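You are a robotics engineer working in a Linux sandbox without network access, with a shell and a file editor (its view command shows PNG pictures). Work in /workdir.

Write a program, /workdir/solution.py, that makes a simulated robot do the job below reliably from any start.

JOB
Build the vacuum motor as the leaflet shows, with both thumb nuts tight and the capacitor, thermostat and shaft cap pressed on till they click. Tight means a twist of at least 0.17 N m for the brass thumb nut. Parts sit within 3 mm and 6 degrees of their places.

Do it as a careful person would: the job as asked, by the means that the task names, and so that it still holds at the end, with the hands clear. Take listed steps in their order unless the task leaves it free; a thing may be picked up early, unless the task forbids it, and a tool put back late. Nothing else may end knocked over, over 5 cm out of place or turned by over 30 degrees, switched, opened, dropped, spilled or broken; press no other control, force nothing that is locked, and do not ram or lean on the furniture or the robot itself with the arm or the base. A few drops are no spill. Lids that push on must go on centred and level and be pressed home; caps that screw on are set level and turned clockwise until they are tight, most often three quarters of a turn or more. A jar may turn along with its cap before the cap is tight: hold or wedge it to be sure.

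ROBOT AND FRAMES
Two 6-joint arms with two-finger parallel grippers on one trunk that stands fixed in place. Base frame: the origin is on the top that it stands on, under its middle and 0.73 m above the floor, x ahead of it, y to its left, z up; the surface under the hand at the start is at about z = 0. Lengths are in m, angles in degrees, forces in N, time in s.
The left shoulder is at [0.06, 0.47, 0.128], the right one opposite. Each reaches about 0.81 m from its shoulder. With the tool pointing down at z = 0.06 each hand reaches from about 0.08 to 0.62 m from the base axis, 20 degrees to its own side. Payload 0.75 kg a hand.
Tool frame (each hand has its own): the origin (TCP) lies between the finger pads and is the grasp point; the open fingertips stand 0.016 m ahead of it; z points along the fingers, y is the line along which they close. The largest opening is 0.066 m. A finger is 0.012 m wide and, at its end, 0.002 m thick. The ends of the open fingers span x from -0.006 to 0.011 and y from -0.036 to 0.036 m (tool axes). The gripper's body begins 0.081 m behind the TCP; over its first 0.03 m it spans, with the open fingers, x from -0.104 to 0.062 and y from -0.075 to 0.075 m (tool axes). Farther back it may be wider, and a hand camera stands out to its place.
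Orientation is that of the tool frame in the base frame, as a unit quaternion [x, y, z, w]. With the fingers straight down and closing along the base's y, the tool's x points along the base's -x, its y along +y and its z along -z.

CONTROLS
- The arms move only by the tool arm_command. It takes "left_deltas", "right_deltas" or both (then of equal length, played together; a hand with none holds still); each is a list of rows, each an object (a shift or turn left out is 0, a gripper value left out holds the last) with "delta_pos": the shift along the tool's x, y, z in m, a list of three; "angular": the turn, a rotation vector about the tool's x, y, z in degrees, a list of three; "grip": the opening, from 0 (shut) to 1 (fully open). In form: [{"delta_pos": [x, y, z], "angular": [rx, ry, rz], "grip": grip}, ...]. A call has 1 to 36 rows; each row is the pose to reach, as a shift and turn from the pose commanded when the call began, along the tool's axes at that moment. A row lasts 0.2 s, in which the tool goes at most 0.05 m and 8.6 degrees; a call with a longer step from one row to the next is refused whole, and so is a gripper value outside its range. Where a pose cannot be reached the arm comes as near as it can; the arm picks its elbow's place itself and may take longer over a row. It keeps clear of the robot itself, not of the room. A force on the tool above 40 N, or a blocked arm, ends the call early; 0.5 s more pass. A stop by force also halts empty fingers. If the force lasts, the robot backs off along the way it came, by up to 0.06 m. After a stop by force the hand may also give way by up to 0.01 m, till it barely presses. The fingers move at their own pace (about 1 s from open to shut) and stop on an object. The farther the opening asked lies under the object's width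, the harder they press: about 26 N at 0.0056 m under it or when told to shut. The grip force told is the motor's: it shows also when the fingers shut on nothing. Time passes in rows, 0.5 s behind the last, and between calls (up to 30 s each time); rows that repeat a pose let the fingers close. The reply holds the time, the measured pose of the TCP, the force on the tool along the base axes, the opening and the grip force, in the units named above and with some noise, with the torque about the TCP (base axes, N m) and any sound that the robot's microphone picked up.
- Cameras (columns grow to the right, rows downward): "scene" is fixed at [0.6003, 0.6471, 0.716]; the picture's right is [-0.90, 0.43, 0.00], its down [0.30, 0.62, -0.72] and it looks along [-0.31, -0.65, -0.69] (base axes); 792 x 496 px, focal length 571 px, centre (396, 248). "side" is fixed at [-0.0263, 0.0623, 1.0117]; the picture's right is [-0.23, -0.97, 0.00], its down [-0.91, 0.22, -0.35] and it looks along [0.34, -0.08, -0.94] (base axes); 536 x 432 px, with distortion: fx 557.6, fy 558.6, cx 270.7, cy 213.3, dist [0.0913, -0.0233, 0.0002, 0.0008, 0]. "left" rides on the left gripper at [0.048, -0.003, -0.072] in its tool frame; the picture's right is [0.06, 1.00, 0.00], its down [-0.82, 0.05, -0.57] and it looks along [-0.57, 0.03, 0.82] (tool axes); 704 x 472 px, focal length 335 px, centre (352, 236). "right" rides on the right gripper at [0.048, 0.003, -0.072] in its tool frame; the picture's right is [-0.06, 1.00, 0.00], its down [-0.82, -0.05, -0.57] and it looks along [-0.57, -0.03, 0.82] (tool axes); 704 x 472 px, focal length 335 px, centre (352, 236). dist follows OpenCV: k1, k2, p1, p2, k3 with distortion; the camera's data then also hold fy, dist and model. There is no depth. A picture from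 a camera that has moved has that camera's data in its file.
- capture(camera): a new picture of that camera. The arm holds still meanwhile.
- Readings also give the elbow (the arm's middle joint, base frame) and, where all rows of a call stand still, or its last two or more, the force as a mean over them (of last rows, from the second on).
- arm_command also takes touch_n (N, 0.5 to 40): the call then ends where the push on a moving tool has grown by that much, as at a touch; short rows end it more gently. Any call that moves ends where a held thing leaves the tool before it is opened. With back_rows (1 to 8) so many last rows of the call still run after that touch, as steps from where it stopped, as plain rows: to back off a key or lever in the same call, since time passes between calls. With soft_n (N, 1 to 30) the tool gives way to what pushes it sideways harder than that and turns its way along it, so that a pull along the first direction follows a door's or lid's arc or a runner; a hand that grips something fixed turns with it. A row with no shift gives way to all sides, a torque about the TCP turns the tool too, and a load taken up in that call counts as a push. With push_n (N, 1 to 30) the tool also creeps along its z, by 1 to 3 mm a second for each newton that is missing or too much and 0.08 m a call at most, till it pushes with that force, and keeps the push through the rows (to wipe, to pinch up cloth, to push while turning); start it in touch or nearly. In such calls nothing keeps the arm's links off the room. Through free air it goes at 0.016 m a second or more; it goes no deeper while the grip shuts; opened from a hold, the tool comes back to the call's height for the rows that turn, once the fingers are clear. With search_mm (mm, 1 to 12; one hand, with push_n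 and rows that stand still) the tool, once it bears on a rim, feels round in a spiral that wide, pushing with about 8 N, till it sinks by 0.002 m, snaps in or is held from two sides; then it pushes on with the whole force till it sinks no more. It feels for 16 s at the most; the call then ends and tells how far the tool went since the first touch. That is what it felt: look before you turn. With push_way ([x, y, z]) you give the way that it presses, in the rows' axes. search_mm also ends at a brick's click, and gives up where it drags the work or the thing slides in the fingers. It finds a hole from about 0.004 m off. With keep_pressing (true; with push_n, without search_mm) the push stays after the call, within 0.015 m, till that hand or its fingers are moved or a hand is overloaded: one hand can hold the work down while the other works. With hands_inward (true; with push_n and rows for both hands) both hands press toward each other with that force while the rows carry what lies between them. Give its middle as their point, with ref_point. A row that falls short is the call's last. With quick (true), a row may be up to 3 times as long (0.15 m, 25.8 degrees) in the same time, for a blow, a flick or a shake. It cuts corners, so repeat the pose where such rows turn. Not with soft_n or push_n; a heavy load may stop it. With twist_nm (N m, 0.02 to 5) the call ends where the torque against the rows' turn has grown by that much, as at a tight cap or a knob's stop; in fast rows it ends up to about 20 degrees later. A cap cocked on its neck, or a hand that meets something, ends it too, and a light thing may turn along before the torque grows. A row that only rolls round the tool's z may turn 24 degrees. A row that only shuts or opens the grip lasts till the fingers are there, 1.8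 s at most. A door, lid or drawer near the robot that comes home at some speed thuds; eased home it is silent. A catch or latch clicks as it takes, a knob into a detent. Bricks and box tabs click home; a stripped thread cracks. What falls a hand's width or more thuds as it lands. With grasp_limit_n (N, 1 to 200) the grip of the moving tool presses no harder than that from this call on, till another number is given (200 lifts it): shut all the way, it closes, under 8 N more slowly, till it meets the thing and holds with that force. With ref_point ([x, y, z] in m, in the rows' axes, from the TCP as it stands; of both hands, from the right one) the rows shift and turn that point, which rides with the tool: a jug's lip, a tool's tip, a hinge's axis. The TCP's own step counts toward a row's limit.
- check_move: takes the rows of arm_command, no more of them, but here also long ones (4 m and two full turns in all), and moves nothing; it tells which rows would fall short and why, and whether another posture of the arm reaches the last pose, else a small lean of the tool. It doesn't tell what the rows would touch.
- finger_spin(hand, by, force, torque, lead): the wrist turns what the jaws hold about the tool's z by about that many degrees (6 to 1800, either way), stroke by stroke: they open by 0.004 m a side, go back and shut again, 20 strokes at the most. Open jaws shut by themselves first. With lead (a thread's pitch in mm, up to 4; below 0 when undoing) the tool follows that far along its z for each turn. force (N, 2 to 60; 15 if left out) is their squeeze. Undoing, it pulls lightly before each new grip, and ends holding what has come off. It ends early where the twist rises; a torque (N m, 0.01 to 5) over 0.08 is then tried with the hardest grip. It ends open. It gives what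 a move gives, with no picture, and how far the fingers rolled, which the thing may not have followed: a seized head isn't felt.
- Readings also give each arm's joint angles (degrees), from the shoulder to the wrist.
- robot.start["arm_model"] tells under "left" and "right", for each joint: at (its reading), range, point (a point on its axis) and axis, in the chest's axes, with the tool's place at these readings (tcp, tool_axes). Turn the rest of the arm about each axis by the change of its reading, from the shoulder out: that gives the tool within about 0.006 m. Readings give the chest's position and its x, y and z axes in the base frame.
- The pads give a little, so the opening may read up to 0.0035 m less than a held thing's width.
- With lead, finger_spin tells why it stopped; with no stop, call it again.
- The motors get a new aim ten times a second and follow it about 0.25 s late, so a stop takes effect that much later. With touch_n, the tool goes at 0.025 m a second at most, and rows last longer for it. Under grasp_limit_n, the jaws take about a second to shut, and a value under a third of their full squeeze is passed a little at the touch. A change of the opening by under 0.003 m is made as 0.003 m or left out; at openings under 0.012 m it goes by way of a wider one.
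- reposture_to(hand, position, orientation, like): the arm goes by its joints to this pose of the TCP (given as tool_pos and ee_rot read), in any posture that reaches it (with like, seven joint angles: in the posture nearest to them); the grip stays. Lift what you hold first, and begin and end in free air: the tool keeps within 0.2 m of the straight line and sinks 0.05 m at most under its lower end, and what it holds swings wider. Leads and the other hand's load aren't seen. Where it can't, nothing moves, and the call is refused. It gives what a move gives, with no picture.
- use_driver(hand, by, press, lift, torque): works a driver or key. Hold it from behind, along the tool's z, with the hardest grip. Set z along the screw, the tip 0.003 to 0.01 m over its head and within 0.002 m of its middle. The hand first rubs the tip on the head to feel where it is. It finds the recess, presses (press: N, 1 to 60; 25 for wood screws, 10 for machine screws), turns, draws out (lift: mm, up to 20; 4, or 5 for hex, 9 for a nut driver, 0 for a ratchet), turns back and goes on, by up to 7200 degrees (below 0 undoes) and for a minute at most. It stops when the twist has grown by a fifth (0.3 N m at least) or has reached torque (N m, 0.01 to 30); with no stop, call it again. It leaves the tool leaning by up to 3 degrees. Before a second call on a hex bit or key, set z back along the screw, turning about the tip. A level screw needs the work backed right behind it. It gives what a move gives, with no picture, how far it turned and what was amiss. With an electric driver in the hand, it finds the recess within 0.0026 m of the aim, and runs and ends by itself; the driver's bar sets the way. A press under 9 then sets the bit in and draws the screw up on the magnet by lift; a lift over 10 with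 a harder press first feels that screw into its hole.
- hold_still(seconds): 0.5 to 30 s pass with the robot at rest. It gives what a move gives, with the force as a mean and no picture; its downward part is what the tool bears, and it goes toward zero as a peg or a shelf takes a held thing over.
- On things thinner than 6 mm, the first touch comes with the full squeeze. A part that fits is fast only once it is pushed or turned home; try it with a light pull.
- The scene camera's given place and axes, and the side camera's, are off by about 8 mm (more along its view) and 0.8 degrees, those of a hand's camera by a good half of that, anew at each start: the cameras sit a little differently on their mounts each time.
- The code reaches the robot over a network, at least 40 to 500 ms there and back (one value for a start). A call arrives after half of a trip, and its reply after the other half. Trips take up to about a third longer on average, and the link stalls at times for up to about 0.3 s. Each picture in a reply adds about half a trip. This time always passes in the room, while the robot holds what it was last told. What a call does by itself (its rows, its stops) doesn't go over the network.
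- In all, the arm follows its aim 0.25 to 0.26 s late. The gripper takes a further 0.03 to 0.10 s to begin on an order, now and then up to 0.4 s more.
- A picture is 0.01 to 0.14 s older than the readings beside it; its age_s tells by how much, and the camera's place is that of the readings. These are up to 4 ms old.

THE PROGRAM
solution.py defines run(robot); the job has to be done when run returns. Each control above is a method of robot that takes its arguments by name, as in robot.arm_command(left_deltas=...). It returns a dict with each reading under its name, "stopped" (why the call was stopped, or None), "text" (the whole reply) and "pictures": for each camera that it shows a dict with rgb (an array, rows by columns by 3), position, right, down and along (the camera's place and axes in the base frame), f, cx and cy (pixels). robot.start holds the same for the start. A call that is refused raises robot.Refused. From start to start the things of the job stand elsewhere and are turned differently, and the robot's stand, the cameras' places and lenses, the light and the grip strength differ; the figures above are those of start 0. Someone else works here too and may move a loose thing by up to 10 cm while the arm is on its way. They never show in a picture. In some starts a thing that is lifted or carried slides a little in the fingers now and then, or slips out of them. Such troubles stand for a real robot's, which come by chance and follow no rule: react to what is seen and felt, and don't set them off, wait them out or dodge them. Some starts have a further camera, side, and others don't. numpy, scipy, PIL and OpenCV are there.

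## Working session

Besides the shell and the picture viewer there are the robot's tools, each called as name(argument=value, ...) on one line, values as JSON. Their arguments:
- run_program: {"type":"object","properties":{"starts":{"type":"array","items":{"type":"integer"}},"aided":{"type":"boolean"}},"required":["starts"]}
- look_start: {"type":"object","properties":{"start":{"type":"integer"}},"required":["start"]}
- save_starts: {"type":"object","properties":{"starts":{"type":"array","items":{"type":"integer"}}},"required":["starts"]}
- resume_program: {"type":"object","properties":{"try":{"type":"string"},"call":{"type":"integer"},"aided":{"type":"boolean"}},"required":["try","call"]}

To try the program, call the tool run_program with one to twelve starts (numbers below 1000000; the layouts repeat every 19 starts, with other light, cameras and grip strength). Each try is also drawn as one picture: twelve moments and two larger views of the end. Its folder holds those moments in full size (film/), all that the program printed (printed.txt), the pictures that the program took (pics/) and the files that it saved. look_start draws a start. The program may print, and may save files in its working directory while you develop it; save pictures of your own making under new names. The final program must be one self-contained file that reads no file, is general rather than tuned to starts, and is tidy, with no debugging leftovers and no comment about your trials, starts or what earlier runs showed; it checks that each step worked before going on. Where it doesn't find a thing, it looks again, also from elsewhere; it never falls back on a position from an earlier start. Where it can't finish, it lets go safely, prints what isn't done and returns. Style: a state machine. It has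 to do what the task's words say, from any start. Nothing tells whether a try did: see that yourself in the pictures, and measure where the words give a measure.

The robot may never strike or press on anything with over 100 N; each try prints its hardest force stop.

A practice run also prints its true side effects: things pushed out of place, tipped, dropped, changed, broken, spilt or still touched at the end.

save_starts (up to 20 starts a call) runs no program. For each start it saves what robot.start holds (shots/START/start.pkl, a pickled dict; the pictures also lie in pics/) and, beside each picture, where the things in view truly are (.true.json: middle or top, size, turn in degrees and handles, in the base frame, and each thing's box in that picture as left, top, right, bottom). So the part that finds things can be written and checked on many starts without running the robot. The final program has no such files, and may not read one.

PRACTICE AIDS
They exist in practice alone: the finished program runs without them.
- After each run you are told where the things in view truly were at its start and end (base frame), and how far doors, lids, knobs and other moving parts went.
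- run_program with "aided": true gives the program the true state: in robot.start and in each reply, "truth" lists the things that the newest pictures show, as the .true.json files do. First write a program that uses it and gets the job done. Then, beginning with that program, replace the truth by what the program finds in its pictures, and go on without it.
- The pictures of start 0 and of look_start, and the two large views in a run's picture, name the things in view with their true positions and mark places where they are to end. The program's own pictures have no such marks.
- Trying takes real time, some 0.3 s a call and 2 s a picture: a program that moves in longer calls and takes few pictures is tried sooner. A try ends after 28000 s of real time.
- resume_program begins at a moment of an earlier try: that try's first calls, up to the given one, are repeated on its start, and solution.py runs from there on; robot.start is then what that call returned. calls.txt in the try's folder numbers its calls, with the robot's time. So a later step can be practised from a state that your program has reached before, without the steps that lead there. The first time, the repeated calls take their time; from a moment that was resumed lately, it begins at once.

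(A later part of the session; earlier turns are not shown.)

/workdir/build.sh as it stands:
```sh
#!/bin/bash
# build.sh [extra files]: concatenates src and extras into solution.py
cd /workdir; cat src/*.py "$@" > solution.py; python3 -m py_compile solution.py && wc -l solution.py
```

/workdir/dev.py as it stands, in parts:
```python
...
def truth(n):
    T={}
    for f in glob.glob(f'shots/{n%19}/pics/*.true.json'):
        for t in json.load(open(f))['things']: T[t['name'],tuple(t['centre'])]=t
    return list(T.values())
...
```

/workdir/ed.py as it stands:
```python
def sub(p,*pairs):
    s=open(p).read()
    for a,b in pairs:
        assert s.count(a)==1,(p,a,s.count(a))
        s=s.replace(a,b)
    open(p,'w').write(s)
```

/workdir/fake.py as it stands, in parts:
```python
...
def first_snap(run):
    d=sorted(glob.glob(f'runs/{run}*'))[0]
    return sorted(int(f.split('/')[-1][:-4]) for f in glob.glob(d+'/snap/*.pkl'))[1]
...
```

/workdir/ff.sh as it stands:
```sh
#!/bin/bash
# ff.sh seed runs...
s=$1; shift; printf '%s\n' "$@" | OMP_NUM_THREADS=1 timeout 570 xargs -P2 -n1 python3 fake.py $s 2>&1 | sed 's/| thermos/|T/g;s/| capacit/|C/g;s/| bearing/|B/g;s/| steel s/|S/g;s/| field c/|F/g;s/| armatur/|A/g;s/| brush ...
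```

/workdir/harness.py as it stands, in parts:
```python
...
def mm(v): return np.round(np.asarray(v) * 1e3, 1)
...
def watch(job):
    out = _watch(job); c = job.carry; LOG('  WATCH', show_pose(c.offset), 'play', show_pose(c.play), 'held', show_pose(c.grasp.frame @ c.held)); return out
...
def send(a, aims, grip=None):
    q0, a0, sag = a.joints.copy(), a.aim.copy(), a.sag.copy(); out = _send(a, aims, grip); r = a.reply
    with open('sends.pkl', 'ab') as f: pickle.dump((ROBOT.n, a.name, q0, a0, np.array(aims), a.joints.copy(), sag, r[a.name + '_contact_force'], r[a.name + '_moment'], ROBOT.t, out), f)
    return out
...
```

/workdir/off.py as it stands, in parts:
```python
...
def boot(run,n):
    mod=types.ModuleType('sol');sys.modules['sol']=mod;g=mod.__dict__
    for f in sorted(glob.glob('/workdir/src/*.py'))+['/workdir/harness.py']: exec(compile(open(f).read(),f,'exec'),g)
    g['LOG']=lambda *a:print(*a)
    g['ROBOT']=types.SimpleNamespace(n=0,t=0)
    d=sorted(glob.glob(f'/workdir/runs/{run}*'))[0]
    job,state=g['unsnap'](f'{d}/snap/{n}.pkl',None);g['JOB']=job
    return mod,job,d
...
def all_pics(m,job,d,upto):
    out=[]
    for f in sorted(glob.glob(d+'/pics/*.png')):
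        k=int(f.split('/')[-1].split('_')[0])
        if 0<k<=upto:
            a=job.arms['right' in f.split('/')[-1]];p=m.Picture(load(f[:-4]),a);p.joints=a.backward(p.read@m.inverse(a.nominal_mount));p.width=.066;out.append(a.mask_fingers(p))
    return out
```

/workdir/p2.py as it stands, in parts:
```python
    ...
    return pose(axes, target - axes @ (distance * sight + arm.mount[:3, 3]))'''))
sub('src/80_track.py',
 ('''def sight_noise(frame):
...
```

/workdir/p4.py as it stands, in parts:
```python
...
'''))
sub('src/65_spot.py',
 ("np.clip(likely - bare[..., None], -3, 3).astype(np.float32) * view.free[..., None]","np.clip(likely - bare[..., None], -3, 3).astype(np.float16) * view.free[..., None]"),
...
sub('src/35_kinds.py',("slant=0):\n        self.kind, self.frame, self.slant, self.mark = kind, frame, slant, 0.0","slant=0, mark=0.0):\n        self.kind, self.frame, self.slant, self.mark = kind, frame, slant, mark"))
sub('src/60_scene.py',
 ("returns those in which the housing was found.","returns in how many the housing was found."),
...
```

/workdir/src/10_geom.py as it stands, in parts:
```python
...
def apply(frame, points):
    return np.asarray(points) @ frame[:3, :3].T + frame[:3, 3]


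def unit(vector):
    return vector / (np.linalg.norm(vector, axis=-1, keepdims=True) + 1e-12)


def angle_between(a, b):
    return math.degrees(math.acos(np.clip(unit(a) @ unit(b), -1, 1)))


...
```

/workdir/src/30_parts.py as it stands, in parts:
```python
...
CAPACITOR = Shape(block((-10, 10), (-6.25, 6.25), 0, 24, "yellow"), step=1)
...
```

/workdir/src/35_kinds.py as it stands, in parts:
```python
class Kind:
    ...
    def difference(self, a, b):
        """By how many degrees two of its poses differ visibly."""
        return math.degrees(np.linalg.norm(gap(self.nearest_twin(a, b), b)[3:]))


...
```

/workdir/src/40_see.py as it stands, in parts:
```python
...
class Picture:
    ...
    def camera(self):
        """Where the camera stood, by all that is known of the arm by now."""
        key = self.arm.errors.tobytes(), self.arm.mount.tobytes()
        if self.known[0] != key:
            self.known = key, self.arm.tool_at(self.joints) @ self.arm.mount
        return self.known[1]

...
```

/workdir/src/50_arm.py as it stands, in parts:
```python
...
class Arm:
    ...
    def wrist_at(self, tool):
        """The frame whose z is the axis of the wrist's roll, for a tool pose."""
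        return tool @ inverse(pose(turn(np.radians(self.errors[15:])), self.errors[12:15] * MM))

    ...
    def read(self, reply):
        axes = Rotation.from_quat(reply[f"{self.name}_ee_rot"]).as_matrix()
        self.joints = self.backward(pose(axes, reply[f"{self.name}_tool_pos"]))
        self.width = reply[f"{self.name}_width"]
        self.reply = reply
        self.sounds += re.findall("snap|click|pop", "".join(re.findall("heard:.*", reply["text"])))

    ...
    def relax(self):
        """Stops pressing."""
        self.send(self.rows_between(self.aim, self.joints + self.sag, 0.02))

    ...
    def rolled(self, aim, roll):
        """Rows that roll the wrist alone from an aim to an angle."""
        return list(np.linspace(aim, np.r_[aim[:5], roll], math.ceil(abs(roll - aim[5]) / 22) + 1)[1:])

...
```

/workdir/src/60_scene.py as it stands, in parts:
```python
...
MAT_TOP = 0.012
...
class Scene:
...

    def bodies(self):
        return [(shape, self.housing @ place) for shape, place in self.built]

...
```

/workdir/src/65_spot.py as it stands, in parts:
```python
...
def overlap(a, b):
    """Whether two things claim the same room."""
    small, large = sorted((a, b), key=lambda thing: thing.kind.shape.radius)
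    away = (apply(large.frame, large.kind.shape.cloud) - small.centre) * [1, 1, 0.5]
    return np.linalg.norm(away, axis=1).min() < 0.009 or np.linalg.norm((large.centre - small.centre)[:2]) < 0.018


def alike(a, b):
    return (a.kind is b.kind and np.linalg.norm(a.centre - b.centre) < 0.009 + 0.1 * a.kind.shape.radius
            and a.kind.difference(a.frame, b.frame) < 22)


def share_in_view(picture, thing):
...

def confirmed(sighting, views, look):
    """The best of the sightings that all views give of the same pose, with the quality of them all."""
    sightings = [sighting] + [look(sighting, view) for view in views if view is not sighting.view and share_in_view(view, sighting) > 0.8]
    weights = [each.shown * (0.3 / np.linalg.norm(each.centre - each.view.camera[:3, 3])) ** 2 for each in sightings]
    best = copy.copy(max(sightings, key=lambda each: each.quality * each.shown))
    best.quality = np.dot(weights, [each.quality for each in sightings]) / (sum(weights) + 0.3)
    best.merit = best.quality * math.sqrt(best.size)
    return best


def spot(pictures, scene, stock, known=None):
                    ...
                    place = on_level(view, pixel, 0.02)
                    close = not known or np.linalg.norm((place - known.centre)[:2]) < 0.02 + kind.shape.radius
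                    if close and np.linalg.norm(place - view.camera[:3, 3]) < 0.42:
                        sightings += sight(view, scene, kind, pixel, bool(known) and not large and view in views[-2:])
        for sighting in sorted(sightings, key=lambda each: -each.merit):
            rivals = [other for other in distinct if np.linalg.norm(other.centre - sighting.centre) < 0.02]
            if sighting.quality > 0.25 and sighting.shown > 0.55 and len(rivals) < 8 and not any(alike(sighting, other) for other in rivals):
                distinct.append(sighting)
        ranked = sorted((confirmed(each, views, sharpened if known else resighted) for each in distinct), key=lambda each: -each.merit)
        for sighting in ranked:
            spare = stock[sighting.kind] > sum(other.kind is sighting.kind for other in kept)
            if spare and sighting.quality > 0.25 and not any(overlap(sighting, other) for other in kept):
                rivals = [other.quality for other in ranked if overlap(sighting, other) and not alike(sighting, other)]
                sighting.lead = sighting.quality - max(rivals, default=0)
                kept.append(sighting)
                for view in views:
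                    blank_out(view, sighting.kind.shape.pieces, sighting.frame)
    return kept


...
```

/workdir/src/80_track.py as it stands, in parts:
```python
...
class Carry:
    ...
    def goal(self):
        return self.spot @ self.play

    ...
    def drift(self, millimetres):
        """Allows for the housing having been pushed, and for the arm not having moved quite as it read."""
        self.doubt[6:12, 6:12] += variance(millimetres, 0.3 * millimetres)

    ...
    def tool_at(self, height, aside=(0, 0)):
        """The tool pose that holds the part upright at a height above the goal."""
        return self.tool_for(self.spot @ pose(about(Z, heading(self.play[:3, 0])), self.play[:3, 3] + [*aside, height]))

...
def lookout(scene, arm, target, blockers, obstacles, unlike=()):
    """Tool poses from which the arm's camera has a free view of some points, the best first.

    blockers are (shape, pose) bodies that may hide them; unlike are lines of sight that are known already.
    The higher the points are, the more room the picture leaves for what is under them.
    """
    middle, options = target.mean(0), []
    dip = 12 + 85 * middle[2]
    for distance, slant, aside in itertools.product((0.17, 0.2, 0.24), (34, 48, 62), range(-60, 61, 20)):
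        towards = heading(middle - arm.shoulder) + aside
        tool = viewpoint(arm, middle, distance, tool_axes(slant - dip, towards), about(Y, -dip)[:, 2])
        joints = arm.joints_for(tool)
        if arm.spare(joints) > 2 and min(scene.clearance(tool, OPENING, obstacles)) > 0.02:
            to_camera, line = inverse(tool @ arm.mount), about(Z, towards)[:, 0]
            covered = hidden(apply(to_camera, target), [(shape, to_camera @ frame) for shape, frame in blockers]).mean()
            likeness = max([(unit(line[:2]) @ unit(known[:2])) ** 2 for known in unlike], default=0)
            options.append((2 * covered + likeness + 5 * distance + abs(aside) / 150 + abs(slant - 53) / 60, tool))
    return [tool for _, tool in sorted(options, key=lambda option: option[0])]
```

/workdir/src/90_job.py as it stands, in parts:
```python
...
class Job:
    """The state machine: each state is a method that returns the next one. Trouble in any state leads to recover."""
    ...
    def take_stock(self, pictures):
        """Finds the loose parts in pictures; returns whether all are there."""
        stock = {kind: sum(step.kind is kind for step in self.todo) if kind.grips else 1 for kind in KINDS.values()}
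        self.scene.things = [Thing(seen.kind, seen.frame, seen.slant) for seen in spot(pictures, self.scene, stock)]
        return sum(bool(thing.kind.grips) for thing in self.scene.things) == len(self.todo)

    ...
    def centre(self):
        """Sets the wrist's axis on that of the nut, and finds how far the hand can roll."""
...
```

View /workdir/v/a.png

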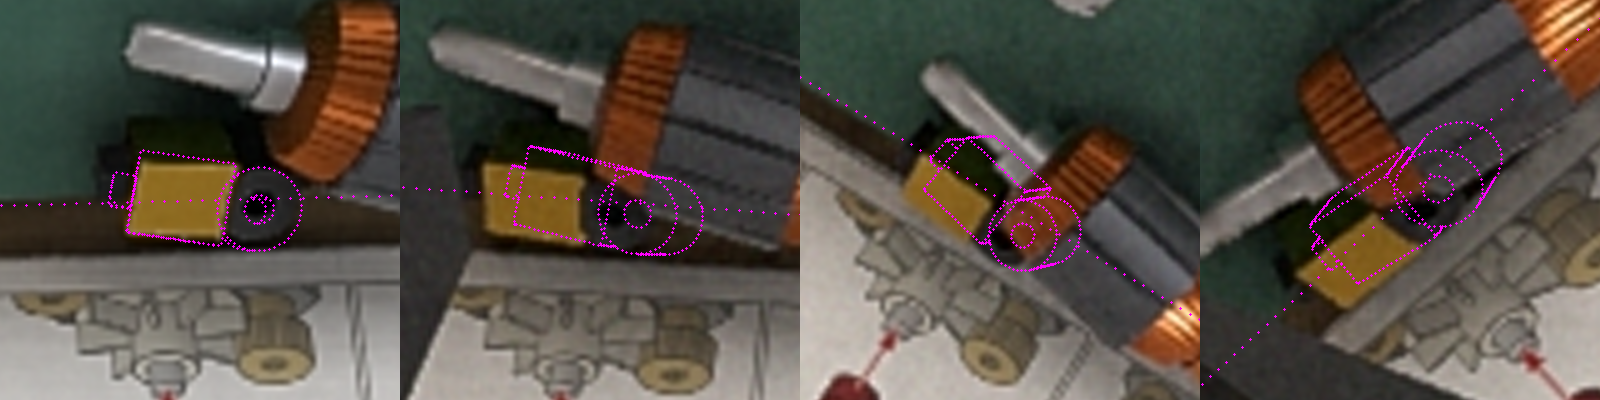

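```bash
cd /workdir && python3 - <<'E'
from ed import sub
sub('src/60_scene.py',('''    def bodies(self):''','''    def sunk(self, points):
        """How deep the deepest of the points lies in the mat."""
        return np.c_[points[:, :2] - self.mat[0], self.mat[1] - points[:, :2], MAT_TOP - points[:, 2]].min(1).max()

    def bodies(self):'''))
sub('src/65_spot.py',('def confirmed(sighting, views, look):','def confirmed(sighting, scene, views, look):'),
("    best.merit = best.quality * math.sqrt(best.size)","    best.quality -= 60 * max(scene.sunk(apply(best.frame, best.kind.shape.cloud)) - 0.003, 0)\n    best.merit = best.quality * math.sqrt(best.size)"),
("confirmed(each, views, sharpened","confirmed(each, scene, views, sharpened"),
("if overlap(sighting, other) and not alike(sighting, other)]","if overlap(sighting, other) and not alike(sighting, other, blind=True)]"),
('''def alike(a, b):
    return (a.kind is b.kind and np.linalg.norm(a.centre - b.centre) < 0.009 + 0.1 * a.kind.shape.radius
            and a.kind.difference(a.frame, b.frame) < 22)''',
'''def alike(a, b):
    """Whether two things are the same to the eye, the capacitor's print aside."""
    frames = [a.frame] + [a.frame @ a.kind.over] * (a.kind.shape is CAPACITOR)
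    return (a.kind is b.kind and np.linalg.norm(a.centre - b.centre) < 0.009 + 0.1 * a.kind.shape.radius
            and min(a.kind.difference(frame, b.frame) for frame in frames) < 22)'''),
(", blind=True",""))
sub('src/80_track.py',("(0.17, 0.2, 0.24), (34, 48, 62)","(0.17, 0.2, 0.24, 0.29), (34, 48, 62)"))
E
cat > t43.py <<'E'
"take_stock offline against the truth"
from fake import *
import time
for run in sys.argv[1:]:
    n=first_snap(run);m,job,d=boot(run,n);P=all_pics(m,job,d,n)
    P=[p for p in P if abs(p.camera[2,3]-0.305)<0.04 and m.angle_between(p.arm.tool_at(p.joints)[:3,2],-m.Z)<11.5]
    old=job.scene.things;t=time.process_time();ok=m.Job.take_stock(job,P);o=[]
    T=truth(int(run.split('start')[1]))
    for a in job.scene.things:
        b=min((b for b in old if b.kind is a.kind),key=lambda b:np.linalg.norm(a.centre-b.centre))
        tr=[x for x in T if np.linalg.norm((np.array(x['centre'])-a.centre)[:2])<.025]
        e=min([np.linalg.norm(np.array(x['centre'])-a.centre) for x in tr],default=0)
        if np.linalg.norm(a.centre-b.centre)>0.006 or a.kind.difference(a.frame,b.frame)>15 or e>.007 or a.slant: o.append(f"{a.kind.name} {m.mm(a.centre).round().tolist()} moved{np.linalg.norm(m.mm(a.centre-b.centre)):.0f} err{e*1e3:.0f} slant{b.slant}>{a.slant} true{[x.get('tilt') for x in tr]}")
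    print(run,len(P),ok,f'{time.process_time()-t:.0f}s',*o,sep=' | ',flush=True)
E
printf '%s\n' 032_start{0,1,3,4,5,6,7,8,9,10,11,12} | OMP_NUM_THREADS=1 timeout 570 xargs -P2 -n1 python3 t43.py
```

```text
032_start0 | 12 | False | 34s
032_start1 | 13 | False | 40s | bearing [152.0, -26.0, 11.0] moved0 err3 slant32>32 true[37] | bearing [158.0, -194.0, 11.0] moved0 err2 slant32>32 true[50] | brush [462.0, -0.0, 12.0] moved0 err13 slant48>48 true[0]
032_start3 | 14 | True | 33s
032_start4 | 15 | True | 45s | thermostat [333.0, 297.0, 20.0] moved17 err0 slant0>0 true[]
032_start5 | 13 | True | 29s | capacitor [185.0, 207.0, 18.0] moved1 err0 slant0>0 true[]
032_start6 | 13 | True | 26s | field coil [353.0, 472.0, 24.0] moved0 err3 slant16>16 true[18] | capacitor [112.0, 285.0, 7.0] moved0 err0 slant0>0 true[]
032_start7 | 14 | True | 26s | capacitor [212.0, 368.0, 19.0] moved0 err0 slant0>0 true[] | brush [458.0, 92.0, 20.0] moved0 err8 slant0>0 true[0]
032_start8 | 12 | True | 24s | bearing [203.0, -82.0, 12.0] moved0 err2 slant32>32 true[36] | thumb nut [206.0, 65.0, 11.0] moved0 err1 slant16>16 true[7]
032_start9 | 13 | True | 22s | bearing [204.0, 100.0, 10.0] moved0 err3 slant32>32 true[32] | capacitor [275.0, 479.0, 14.0] moved0 err0 slant48>48 true[]
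032_start10 | 13 | False | 21s | bearing [176.0, -173.0, 18.0] moved11 err4 slant0>0 true[0] | steel spacer [142.0, 276.0, 11.0] moved0 err8 slant16>16 true[90]
032_start12 | 12 | True | 24s | field coil [456.0, 323.0, 30.0] moved1 err8 slant0>0 true[0] | fan [398.0, -405.0, 23.0] moved0 err7 slant32>32 true[28] | capacitor [268.0, 356.0, 19.0] moved0 err0 slant0>0 true[] | bearing [207.0, -142.0, 12.0] moved0 err3 slant48>48 true[46] | steel spacer [200.0, 363.0, 16.0] moved0 err8 slant0>0 true[0]
032_start11 | 15 | True | 37s | armature [419.0, 38.0, 33.0] moved18 err4 slant16>48 true[90] | bearing [157.0, 48.0, 13.0] moved0 err1 slant48>48 true[50] | thermostat [166.0, 332.0, 20.0] moved13 err0 slant0>0 true[]
```

run_program(starts=[2,13,14,15,16,17,18])

```text
start 2: the program ran to its end; ended at 120 s after 58 calls; force stops 0; side effects: none; picture: runs/033_start2/film.png
truly, at the start (base frame, m): motor housing middle [0.318, 0.085, 0.092], turned -90.0 degrees; ball bearing middle [0.28, 0.214, 0.018], turned -18.0 degrees; ball bearing middle [0.374, -0.283, 0.018], turned 163.0 degrees; long steel spacer middle [0.175, 0.339, 0.016], turned -57.0 degrees; short nylon spacer middle [0.258, -0.179, 0.022], turned 114.0 degrees; long steel spacer middle [0.233, 0.31, 0.028], turned 87.0 degrees; short nylon spacer middle [0.398, -0.225, 0.022], turned 7.0 degrees; field coil middle [0.365, 0.412, 0.03], turned -96.0 degrees; armature middle [0.359, -0.046, 0.031], turned -71.0 degrees; brush plate middle [0.458, 0.3, 0.029], turned -90.0 degrees; carbon brush middle [0.345, 0.279, 0.021], turned -30.0 degrees; carbon brush middle [0.428, -0.134, 0.021], turned -139.0 degrees; end bracket middle [0.471, 0.138, 0.019], turned -107.0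 degrees; cooling fan middle [0.331, -0.159, 0.024], turned 30.0 degrees; brass thumb nut middle [0.225, -0.065, 0.023], turned -51.0 degrees; brass thumb nut middle [0.484, -0.182, 0.023], turned 90.0 degrees
truly, at the end (base frame, m): motor housing middle [0.318, 0.085, 0.092], turned -90.0 degrees; ball bearing middle [0.28, 0.214, 0.018], turned -18.0 degrees; ball bearing middle [0.374, -0.283, 0.018], turned 163.0 degrees; long steel spacer middle [0.175, 0.339, 0.016], turned -57.0 degrees; short nylon spacer middle [0.258, -0.179, 0.022], turned 114.0 degrees; long steel spacer middle [0.233, 0.31, 0.028], turned 87.0 degrees; short nylon spacer middle [0.398, -0.225, 0.022], turned 7.0 degrees; field coil middle [0.365, 0.412, 0.03], turned -96.0 degrees; armature middle [0.359, -0.046, 0.031], turned -71.0 degrees; brush plate middle [0.458, 0.3, 0.029], turned -90.0 degrees; carbon brush middle [0.345, 0.279, 0.021], turned -30.0 degrees; carbon brush middle [0.428, -0.134, 0.021], turned -139.0 degrees; end bracket middle [0.471, 0.138, 0.019], turned -107.0 degrees; cooling fan middle [0.331, -0.159, 0.024], turned 30.0 degrees; brass thumb nut middle [0.225, -0.065, 0.023], turned -51.0 degrees; brass thumb nut middle [0.484, -0.182, 0.023], turned 90.0 degrees
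calls 58 t 119.5

start 13: the program ran to its end; ended at 108 s after 58 calls; force stops 0; side effects: none; picture: runs/033_start13/film.png
truly, at the start (base frame, m): motor housing middle [0.27, 0.04, 0.092], turned -90.0 degrees; ball bearing middle [0.156, 0.128, 0.013], turned -24.0 degrees; ball bearing middle [0.258, 0.15, 0.018], turned -54.0 degrees; long steel spacer middle [0.219, 0.43, 0.016], turned 118.0 degrees; short nylon spacer middle [0.344, -0.208, 0.022], turned 139.0 degrees; long steel spacer middle [0.148, 0.34, 0.016], turned -47.0 degrees; short nylon spacer middle [0.307, -0.353, 0.008], turned 176.0 degrees; field coil middle [0.431, 0.356, 0.03], turned -179.0 degrees; armature middle [0.384, 0.161, 0.03], turned -162.0 degrees; brush plate middle [0.41, 0.255, 0.029], turned -90.0 degrees; carbon brush middle [0.274, -0.179, 0.021], turned 111.0 degrees; carbon brush middle [0.355, -0.098, 0.021], turned 17.0 degrees; end bracket middle [0.425, -0.036, 0.019], turned 74.0 degrees; cooling fan middle [0.373, -0.289, 0.024], turned -163.0 degrees; brass thumb nut middle [0.119, -0.102, 0.011], turned -46.0 degrees; brass thumb nut middle [0.261, -0.137, 0.023], turned -100.0 degrees
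truly, at the end (base frame, m): motor housing middle [0.27, 0.04, 0.092], turned -90.0 degrees; ball bearing middle [0.156, 0.128, 0.013], turned -24.0 degrees; ball bearing middle [0.258, 0.15, 0.018], turned -54.0 degrees; long steel spacer middle [0.219, 0.43, 0.016], turned 118.0 degrees; short nylon spacer middle [0.344, -0.208, 0.022], turned 139.0 degrees; long steel spacer middle [0.148, 0.34, 0.016], turned -47.0 degrees; short nylon spacer middle [0.307, -0.353, 0.008], turned 176.0 degrees; field coil middle [0.431, 0.356, 0.03], turned -179.0 degrees; armature middle [0.384, 0.161, 0.03], turned -162.0 degrees; brush plate middle [0.41, 0.255, 0.029], turned -90.0 degrees; carbon brush middle [0.274, -0.179, 0.021], turned 111.0 degrees; carbon brush middle [0.355, -0.098, 0.021], turned 17.0 degrees; end bracket middle [0.425, -0.036, 0.019], turned 74.0 degrees; cooling fan middle [0.373, -0.289, 0.024], turned -163.0 degrees; brass thumb nut middle [0.119, -0.102, 0.011], turned -46.0 degrees; brass thumb nut middle [0.261, -0.137, 0.023], turned -100.0 degrees
calls 58 t 107.7

start 14: the program ran to its end; ended at 96 s after 61 calls; force stops 0; side effects: none; picture: runs/033_start14/film.png
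truly, at the start (base frame, m): motor housing middle [0.32, 0.04, 0.092], turned -90.0 degrees; ball bearing middle [0.229, 0.15, 0.018], turned -40.0 degrees; ball bearing middle [0.379, -0.255, 0.018], turned 65.0 degrees; long steel spacer middle [0.219, 0.359, 0.028], turned 8.0 degrees; short nylon spacer middle [0.461, -0.258, 0.022], turned -76.0 degrees; long steel spacer middle [0.236, 0.313, 0.028], turned -78.0 degrees; short nylon spacer middle [0.245, -0.166, 0.022], turned -143.0 degrees; field coil middle [0.391, 0.439, 0.025], turned 99.0 degrees; armature middle [0.482, 0.092, 0.03], turned 139.0 degrees; brush plate middle [0.377, 0.257, 0.029], turned -136.0 degrees; carbon brush middle [0.466, 0.002, 0.021], turned -155.0 degrees; carbon brush middle [0.371, -0.175, 0.021], turned 152.0 degrees; end bracket middle [0.485, -0.16, 0.019], turned 82.0 degrees; cooling fan middle [0.321, -0.354, 0.017], turned -108.0 degrees; brass thumb nut middle [0.243, -0.083, 0.023], turned -163.0 degrees; brass thumb nut middle [0.407, -0.337, 0.023], turned -38.0 degrees
truly, at the end (base frame, m): motor housing middle [0.32, 0.04, 0.092], turned -90.0 degrees; ball bearing middle [0.229, 0.15, 0.018], turned -40.0 degrees; ball bearing middle [0.379, -0.255, 0.018], turned 65.0 degrees; long steel spacer middle [0.219, 0.359, 0.028], turned 8.0 degrees; short nylon spacer middle [0.461, -0.258, 0.022], turned -76.0 degrees; long steel spacer middle [0.236, 0.313, 0.028], turned -78.0 degrees; short nylon spacer middle [0.245, -0.166, 0.022], turned -143.0 degrees; field coil middle [0.391, 0.439, 0.025], turned 99.0 degrees; armature middle [0.482, 0.092, 0.03], turned 139.0 degrees; brush plate middle [0.377, 0.257, 0.029], turned -136.0 degrees; carbon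 brush middle [0.466, 0.002, 0.021], turned -155.0 degrees; carbon brush middle [0.371, -0.175, 0.021], turned 152.0 degrees; end bracket middle [0.485, -0.16, 0.019], turned 82.0 degrees; cooling fan middle [0.321, -0.354, 0.017], turned -108.0 degrees; brass thumb nut middle [0.243, -0.083, 0.023], turned -163.0 degrees; brass thumb nut middle [0.407, -0.337, 0.023], turned -38.0 degrees
calls 61 t 95.7

start 15: the program ran to its end; ended at 101 s after 62 calls; force stops 0; side effects: none; picture: runs/033_start15/film.png
truly, at the start (base frame, m): motor housing middle [0.339, -0.004, 0.092], turned 139.0 degrees; ball bearing middle [0.174, -0.152, 0.018], turned -74.0 degrees; ball bearing middle [0.17, -0.207, 0.018], turned 110.0 degrees; long steel spacer middle [0.249, 0.303, 0.028], turned -97.0 degrees; short nylon spacer middle [0.221, -0.05, 0.022], turned -93.0 degrees; long steel spacer middle [0.193, 0.362, 0.028], turned -180.0 degrees; short nylon spacer middle [0.345, -0.291, 0.022], turned -138.0 degrees; field coil middle [0.31, 0.265, 0.03], turned -90.0 degrees; armature middle [0.274, 0.122, 0.031], turned -6.0 degrees; brush plate middle [0.41, 0.205, 0.029], turned -90.0 degrees; carbon brush middle [0.281, -0.135, 0.021], turned 42.0 degrees; carbon brush middle [0.285, -0.19, 0.021], turned -90.0 degrees; end bracket middle [0.414, -0.201, 0.019], turned 29.0 degrees; cooling fan middle [0.271, -0.375, 0.024], turned 144.0 degrees; brass thumb nut middle [0.203, 0.021, 0.023], turned -70.0 degrees; brass thumb nut middle [0.125, -0.109, 0.011], turned 179.0 degrees
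truly, at the end (base frame, m): motor housing middle [0.339, -0.004, 0.092], turned 139.0 degrees; ball bearing middle [0.174, -0.152, 0.018], turned -74.0 degrees; ball bearing middle [0.17, -0.207, 0.018], turned 110.0 degrees; long steel spacer middle [0.249, 0.303, 0.028], turned -97.0 degrees; short nylon spacer middle [0.221, -0.05, 0.022], turned -93.0 degrees; long steel spacer middle [0.193, 0.362, 0.028], turned -180.0 degrees; short nylon spacer middle [0.345, -0.291, 0.022], turned -138.0 degrees; field coil middle [0.31, 0.265, 0.03], turned -90.0 degrees; armature middle [0.274, 0.122, 0.031], turned -6.0 degrees; brush plate middle [0.41, 0.205, 0.029], turned -90.0 degrees; carbon brush middle [0.281, -0.135, 0.021], turned 42.0 degrees; carbon brush middle [0.285, -0.19, 0.021], turned -90.0 degrees; end bracket middle [0.414, -0.201, 0.019], turned 29.0 degrees; cooling fan middle [0.271, -0.375, 0.024], turned 144.0 degrees; brass thumb nut middle [0.203, 0.021, 0.023], turned -70.0 degrees; brass thumb nut middle [0.125, -0.109, 0.011], turned 179.0 degrees
calls 62 t 101.0

start 16: the program ran to its end; ended at 107 s after 62 calls; force stops 0; side effects: none; picture: runs/033_start16/film.png
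truly, at the start (base frame, m): motor housing middle [0.364, 0.051, 0.092], turned -177.0 degrees; ball bearing middle [0.249, -0.047, 0.018], turned -29.0 degrees; ball bearing middle [0.156, -0.015, 0.012], turned -123.0 degrees; long steel spacer middle [0.279, 0.397, 0.028], turned 59.0 degrees; short nylon spacer middle [0.24, 0.013, 0.022], turned -122.0 degrees; long steel spacer middle [0.141, 0.278, 0.016], turned -89.0 degrees; short nylon spacer middle [0.334, -0.267, 0.022], turned 173.0 degrees; field coil middle [0.31, 0.315, 0.03], turned -90.0 degrees; armature middle [0.279, 0.229, 0.031], turned -100.0 degrees; brush plate middle [0.41, 0.255, 0.029], turned -90.0 degrees; carbon brush middle [0.44, -0.071, 0.021], turned 177.0 degrees; carbon brush middle [0.316, -0.162, 0.021], turned 127.0 degrees; end bracket middle [0.385, -0.11, 0.019], turned -90.0 degrees; cooling fan middle [0.268, -0.28, 0.024], turned -163.0 degrees; brass thumb nut middle [0.374, -0.276, 0.023], turned -12.0 degrees; brass thumb nut middle [0.267, -0.335, 0.023], turned 177.0 degrees
truly, at the end (base frame, m): motor housing middle [0.364, 0.051, 0.092], turned -177.0 degrees; ball bearing middle [0.249, -0.047, 0.018], turned -29.0 degrees; ball bearing middle [0.156, -0.015, 0.012], turned -123.0 degrees; long steel spacer middle [0.279, 0.397, 0.028], turned 59.0 degrees; short nylon spacer middle [0.24, 0.013, 0.022], turned -122.0 degrees; long steel spacer middle [0.141, 0.278, 0.016], turned -89.0 degrees; short nylon spacer middle [0.334, -0.267, 0.022], turned 173.0 degrees; field coil middle [0.31, 0.315, 0.03], turned -90.0 degrees; armature middle [0.279, 0.229, 0.031], turned -100.0 degrees; brush plate middle [0.41, 0.255, 0.029], turned -90.0 degrees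; carbon brush middle [0.44, -0.071, 0.021], turned 177.0 degrees; carbon brush middle [0.316, -0.162, 0.021], turned 127.0 degrees; end bracket middle [0.385, -0.11, 0.019], turned -90.0 degrees; cooling fan middle [0.268, -0.28, 0.024], turned -163.0 degrees; brass thumb nut middle [0.374, -0.276, 0.023], turned -12.0 degrees; brass thumb nut middle [0.267, -0.335, 0.023], turned 177.0 degrees
calls 62 t 106.5

start 17: the program ran to its end; ended at 81 s after 54 calls; force stops 0; side effects: none; picture: runs/033_start17/film.png
truly, at the start (base frame, m): motor housing middle [0.32, -0.01, 0.092], turned -90.0 degrees; ball bearing middle [0.354, 0.232, 0.018], turned -73.0 degrees; ball bearing middle [0.208, 0.013, 0.013], turned 95.0 degrees; long steel spacer middle [0.327, 0.363, 0.028], turned 124.0 degrees; short nylon spacer middle [0.237, -0.222, 0.022], turned 1.0 degrees; long steel spacer middle [0.265, 0.337, 0.028], turned -148.0 degrees; short nylon spacer middle [0.202, -0.116, 0.01], turned 32.0 degrees; field coil middle [0.429, 0.335, 0.03], turned -53.0 degrees; armature middle [0.324, 0.159, 0.031], turned -175.0 degrees; brush plate middle [0.46, 0.205, 0.029], turned -90.0 degrees; carbon brush middle [0.51, -0.201, 0.021], turned -174.0 degrees; carbon brush middle [0.453, -0.07, 0.021], turned 173.0 degrees; end bracket middle [0.456, 0.035, 0.019], turned -107.0 degrees; cooling fan middle [0.322, -0.386, 0.024], turned -178.0 degrees; brass thumb nut middle [0.269, -0.186, 0.023], turned -107.0 degrees; brass thumb nut middle [0.377, -0.243, 0.023], turned 133.0 degrees
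truly, at the end (base frame, m): motor housing middle [0.32, -0.01, 0.092], turned -90.0 degrees; ball bearing middle [0.354, 0.232, 0.018], turned -73.0 degrees; ball bearing middle [0.208, 0.013, 0.013], turned 95.0 degrees; long steel spacer middle [0.327, 0.363, 0.028], turned 124.0 degrees; short nylon spacer middle [0.237, -0.222, 0.022], turned 1.0 degrees; long steel spacer middle [0.265, 0.337, 0.028], turned -148.0 degrees; short nylon spacer middle [0.202, -0.116, 0.01], turned 32.0 degrees; field coil middle [0.429, 0.335, 0.03], turned -53.0 degrees; armature middle [0.324, 0.159, 0.031], turned -175.0 degrees; brush plate middle [0.46, 0.205, 0.029], turned -90.0 degrees; carbon brush middle [0.51, -0.201, 0.021], turned -174.0 degrees; carbon brush middle [0.453, -0.07, 0.021], turned 173.0 degrees; end bracket middle [0.456, 0.035, 0.019], turned -107.0 degrees; cooling fan middle [0.322, -0.386, 0.024], turned -178.0 degrees; brass thumb nut middle [0.269, -0.186, 0.023], turned -107.0 degrees; brass thumb nut middle [0.377, -0.243, 0.023], turned 133.0 degrees
calls 54 t 80.8

start 18: the program ran to its end; ended at 91 s after 56 calls; force stops 0; side effects: none; picture: runs/033_start18/film.png
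truly, at the start (base frame, m): motor housing middle [0.32, 0.09, 0.092], turned -90.0 degrees; ball bearing middle [0.233, 0.23, 0.018], turned -117.0 degrees; ball bearing middle [0.381, -0.152, 0.018], turned -9.0 degrees; long steel spacer middle [0.204, 0.273, 0.016], turned -54.0 degrees; short nylon spacer middle [0.202, -0.176, 0.01], turned -2.0 degrees; long steel spacer middle [0.181, 0.33, 0.016], turned -133.0 degrees; short nylon spacer middle [0.392, -0.235, 0.022], turned -3.0 degrees; field coil middle [0.416, 0.466, 0.03], turned 126.0 degrees; armature middle [0.44, 0.068, 0.031], turned -138.0 degrees; brush plate middle [0.46, 0.305, 0.029], turned -90.0 degrees; carbon brush middle [0.331, -0.12, 0.021], turned 24.0 degrees; carbon brush middle [0.499, 0.05, 0.021], turned -12.0 degrees; end bracket middle [0.435, -0.06, 0.019], turned -90.0 degrees; cooling fan middle [0.463, -0.167, 0.024], turned -145.0 degrees; brass thumb nut middle [0.223, -0.116, 0.023], turned 67.0 degrees; brass thumb nut middle [0.324, -0.271, 0.023], turned -15.0 degrees
truly, at the end (base frame, m): motor housing middle [0.32, 0.09, 0.092], turned -90.0 degrees; ball bearing middle [0.233, 0.23, 0.018], turned -117.0 degrees; ball bearing middle [0.381, -0.152, 0.018], turned -9.0 degrees; long steel spacer middle [0.204, 0.273, 0.016], turned -54.0 degrees; short nylon spacer middle [0.202, -0.176, 0.01], turned -2.0 degrees; long steel spacer middle [0.181, 0.33, 0.016], turned -133.0 degrees; short nylon spacer middle [0.392, -0.235, 0.022], turned -3.0 degrees; field coil middle [0.416, 0.466, 0.03], turned 126.0 degrees; armature middle [0.44, 0.068, 0.031], turned -138.0 degrees; brush plate middle [0.46, 0.305, 0.029], turned -90.0 degrees; carbon brush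 middle [0.331, -0.12, 0.021], turned 24.0 degrees; carbon brush middle [0.499, 0.05, 0.021], turned -12.0 degrees; end bracket middle [0.435, -0.06, 0.019], turned -90.0 degrees; cooling fan middle [0.463, -0.167, 0.024], turned -145.0 degrees; brass thumb nut middle [0.223, -0.116, 0.023], turned 67.0 degrees; brass thumb nut middle [0.324, -0.271, 0.023], turned -15.0 degrees
calls 56 t 90.9
```

```bash
cd /workdir; cat /tmp/f2.txt; tail -n3 runs/033*/log.txt | grep PLAN; tail -12 mon.txt
```

```text
58 108s PLAN thermostat cpu54 09:01 181MB
61 96s PLAN thermostat cpu57 09:00 183MB
62 101s PLAN thermostat cpu54 09:00 184MB
62 106s PLAN thermostat cpu48 09:00 183MB
54 81s PLAN thermostat cpu51 09:00 179MB
56 91s PLAN thermostat cpu56 09:00 180MB
58 120s PLAN thermostat cpu55 09:01 182MB
08:49 332 1.48 1
08:50 400 0.77 2
08:51 417 0.95 2
08:52 333 0.50 1
08:53 656 1.43 3
08:54 648 1.89 3
08:55 627 1.96 3
08:56 332 1.01 1
08:57 1256 2.85 17
08:58 1713 6.45 17
08:59 1793 9.54 17
09:00 1825 9.24 17
```

```bash
cd /workdir && cat /tmp/f2.txt; grep -c . runs/029_start2/calls.txt; sed -n '628,634p' runs/029_start2/calls.txt | cut -c1-150; cat > exp.py <<'E'
def PREP(job):
    for k,v in dict(pictures=[],twist=0).items(): vars(job).setdefault(k,v)
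    c=job.carry;a=c.arm
    def where(tag):
        G=c.goal;rad=unit((G[:3,3]-a.shoulder)*[1,1,0]);B=np.array([rad,np.cross(Z,rad),Z]);w=a.wrist_at(a.tool)
        print(tag,ROBOT.n,f't{ROBOT.t:.1f} rtz',mm(B@(apply(w,[0,0,.017])-G[:3,3])),'lean',np.degrees(B@w[:3,2])[:2],f'roll{a.joints[5]:.0f} w{a.width*1e3:.1f} tw{a.twist:.2f}',time.strftime('%M:%S'))
    def look():
        g=c.goal[:3,3].copy();c.drift(2);ok=c.watch(a.look());print('  look',ok,mm(c.goal[:3,3]-g))
    job.centre();print(job.sweep);where('centred')
    a.relax();a.send(a.rolled(a.aim,job.sweep[0]+10)*2);where('back');look()
    for by in (60,60,180,720,1800,1800):
        r=ROBOT.finger_spin(hand=a.name,by=by,force=15,torque=0.28,lead=1.0);a.read(r)
        print([l for l in r['text'].split('\n') if not re.match(r't:|left_|right_|chest ',l)],r['stopped']);where(f'spin{by}');look()
    raise KeyboardInterrupt
E
./build.sh harness.py exp.py; echo "029_start2 630" > resume.txt; cp /tmp/f2.txt /tmp/f2a.txt; (sleep 200; ./ff.sh 1 033_start{2,13,14,15,16,17,18} > /tmp/f3.txt 2>&1; ./ff.sh 3 033_start{2,13,14,15,16,17,18} >> /tmp/f3.txt 2>&1; ./ff.sh 3 032_start{0,1,3,4,5,6,7,8,9,10,11,12} >> /tmp/f3.txt 2>&1 ) > /dev/null 2>&1 &
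```

```text
1006
628 1385.3 s arm_command
629 1386.8 s arm_command
630 1388.5 s arm_command
631 1389.6 s arm_command
632 1391.3 s arm_command
633 1393.1 s arm_command
634 1396.9 s arm_command
2413 solution.py
```

resume_program(try="029_start2", call=630)

```text
start 2: the program ran to its end; ended at 1490 s after 18 calls; force stops 0; side effects: none; picture: runs/034_start2/film.png
truly, at the start (base frame, m): motor housing middle [0.318, 0.085, 0.092], turned -90.0 degrees; ball bearing middle [0.28, 0.214, 0.018], turned -18.0 degrees; ball bearing middle [0.374, -0.283, 0.018], turned 163.0 degrees; long steel spacer middle [0.175, 0.339, 0.016], turned -57.0 degrees; short nylon spacer middle [0.258, -0.179, 0.022], turned 114.0 degrees; long steel spacer middle [0.233, 0.31, 0.028], turned 87.0 degrees; short nylon spacer middle [0.398, -0.225, 0.022], turned 7.0 degrees; field coil middle [0.365, 0.412, 0.03], turned -96.0 degrees; armature middle [0.359, -0.046, 0.031], turned -71.0 degrees; brush plate middle [0.458, 0.3, 0.029], turned -90.0 degrees; carbon brush middle [0.345, 0.279, 0.021], turned -30.0 degrees; carbon brush middle [0.428, -0.134, 0.021], turned -139.0 degrees; end bracket middle [0.471, 0.138, 0.019], turned -107.0 degrees; cooling fan middle [0.331, -0.159, 0.024], turned 30.0 degrees; brass thumb nut middle [0.225, -0.065, 0.023], turned -51.0 degrees; brass thumb nut middle [0.484, -0.182, 0.023], turned 90.0 degrees
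truly, at the end (base frame, m): motor housing middle [0.318, 0.086, 0.092], turned -91.0 degrees; ball bearing middle [0.318, 0.086, 0.062], turned 162.0 degrees; ball bearing middle [0.374, -0.283, 0.018], turned 163.0 degrees; long steel spacer middle [0.318, 0.048, 0.072], turned 50.0 degrees; short nylon spacer middle [0.319, 0.125, 0.142], turned 129.0 degrees; long steel spacer middle [0.319, 0.124, 0.072], turned 74.0 degrees; short nylon spacer middle [0.317, 0.048, 0.142], turned 44.0 degrees; field coil middle [0.318, 0.087, 0.099], turned -92.0 degrees; armature middle [0.318, 0.086, 0.124], turned 141.0 degrees; brush plate middle [0.318, 0.087, 0.127], turned -91.0 degrees; carbon brush middle [0.286, 0.087, 0.142], turned 89.0 degrees; carbon brush middle [0.35, 0.087, 0.142], turned -91.0 degrees; end bracket middle [0.318, 0.085, 0.159], turned -91.0 degrees; cooling fan middle [0.331, -0.159, 0.024], turned 30.0 degrees; brass thumb nut middle [0.319, 0.124, 0.169], turned -59.0 degrees; brass thumb nut middle [0.317, 0.048, 0.174], turned -130.0 degrees
[np.float64(-16.318640620768498), np.float64(77.68135937923151)]
centred 633 t1393.1 rtz [-0.1  0.5  1.6] lean [-0.4  0.1] roll1 w28.4 tw-0.04 17:52
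back 635 t1395.7 rtz [0.5 0.4 2.1] lean [-0.2  0.2] roll-6 w28.4 tw0.02 17:53
  look True [-0.1  0.2  0. ]
['fingers rolled: 60.0', 'strokes: 1'] None
spin60 637 t1403.9 rtz [ 0.1 -0.7  2. ] lean [-0.3  0.1] roll54 w34.0 tw0.01 18:06
  look True [-0.1 -0.3 -0.2]
['fingers rolled: 60.0', 'strokes: 1'] None
spin60 639 t1411.7 rtz [-0.1  0.1  2.3] lean [-0.3  0.2] roll114 w32.8 tw0.01 18:17
  look True [ 0.4 -0.5  0.2]
['stopped: the force on the tool changed by as much as was asked; the commanded pose is now the measured one', 'fingers rolled: 176.0', 'strokes: 3'] the force on the tool changed by as much as was asked; the commanded pose is now the measured one
spin180 641 t1474.5 rtz [-2.2 -0.1 31.8] lean [-1.4  0.4] roll175 w66.0 tw-0.02 19:08
  look True [-0.4 -0.1 -0.2]
['fingers rolled: 0.0', 'strokes: 0', 'stopped: the jaws are shut, and hold nothing'] the jaws are shut, and hold nothing
spin720 643 t1481.3 rtz [-1.   0.3 31.8] lean [-1.   0.4] roll175 w0.0 tw0.00 19:12
  look True [-0.1  0.1 -0.1]
['fingers rolled: 0.0', 'strokes: 0', 'stopped: the jaws are shut, and hold nothing'] the jaws are shut, and hold nothing
spin1800 645 t1485.0 rtz [-1.   0.2 32.7] lean [-0.9  0.5] roll175 w0.0 tw0.03 19:14
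  look True [0.  0.1 0.1]
['fingers rolled: 0.0', 'strokes: 0', 'stopped: the jaws are shut, and hold nothing'] the jaws are shut, and hold nothing
spin1800 647 t1488.8 rtz [-2.7  0.2 34.7] lean [-1.2  0.4] roll175 w0.0 tw-0.02 19:17
  look True [-0.  -0.1 -0.3]
calls 648 t 1488.8
```

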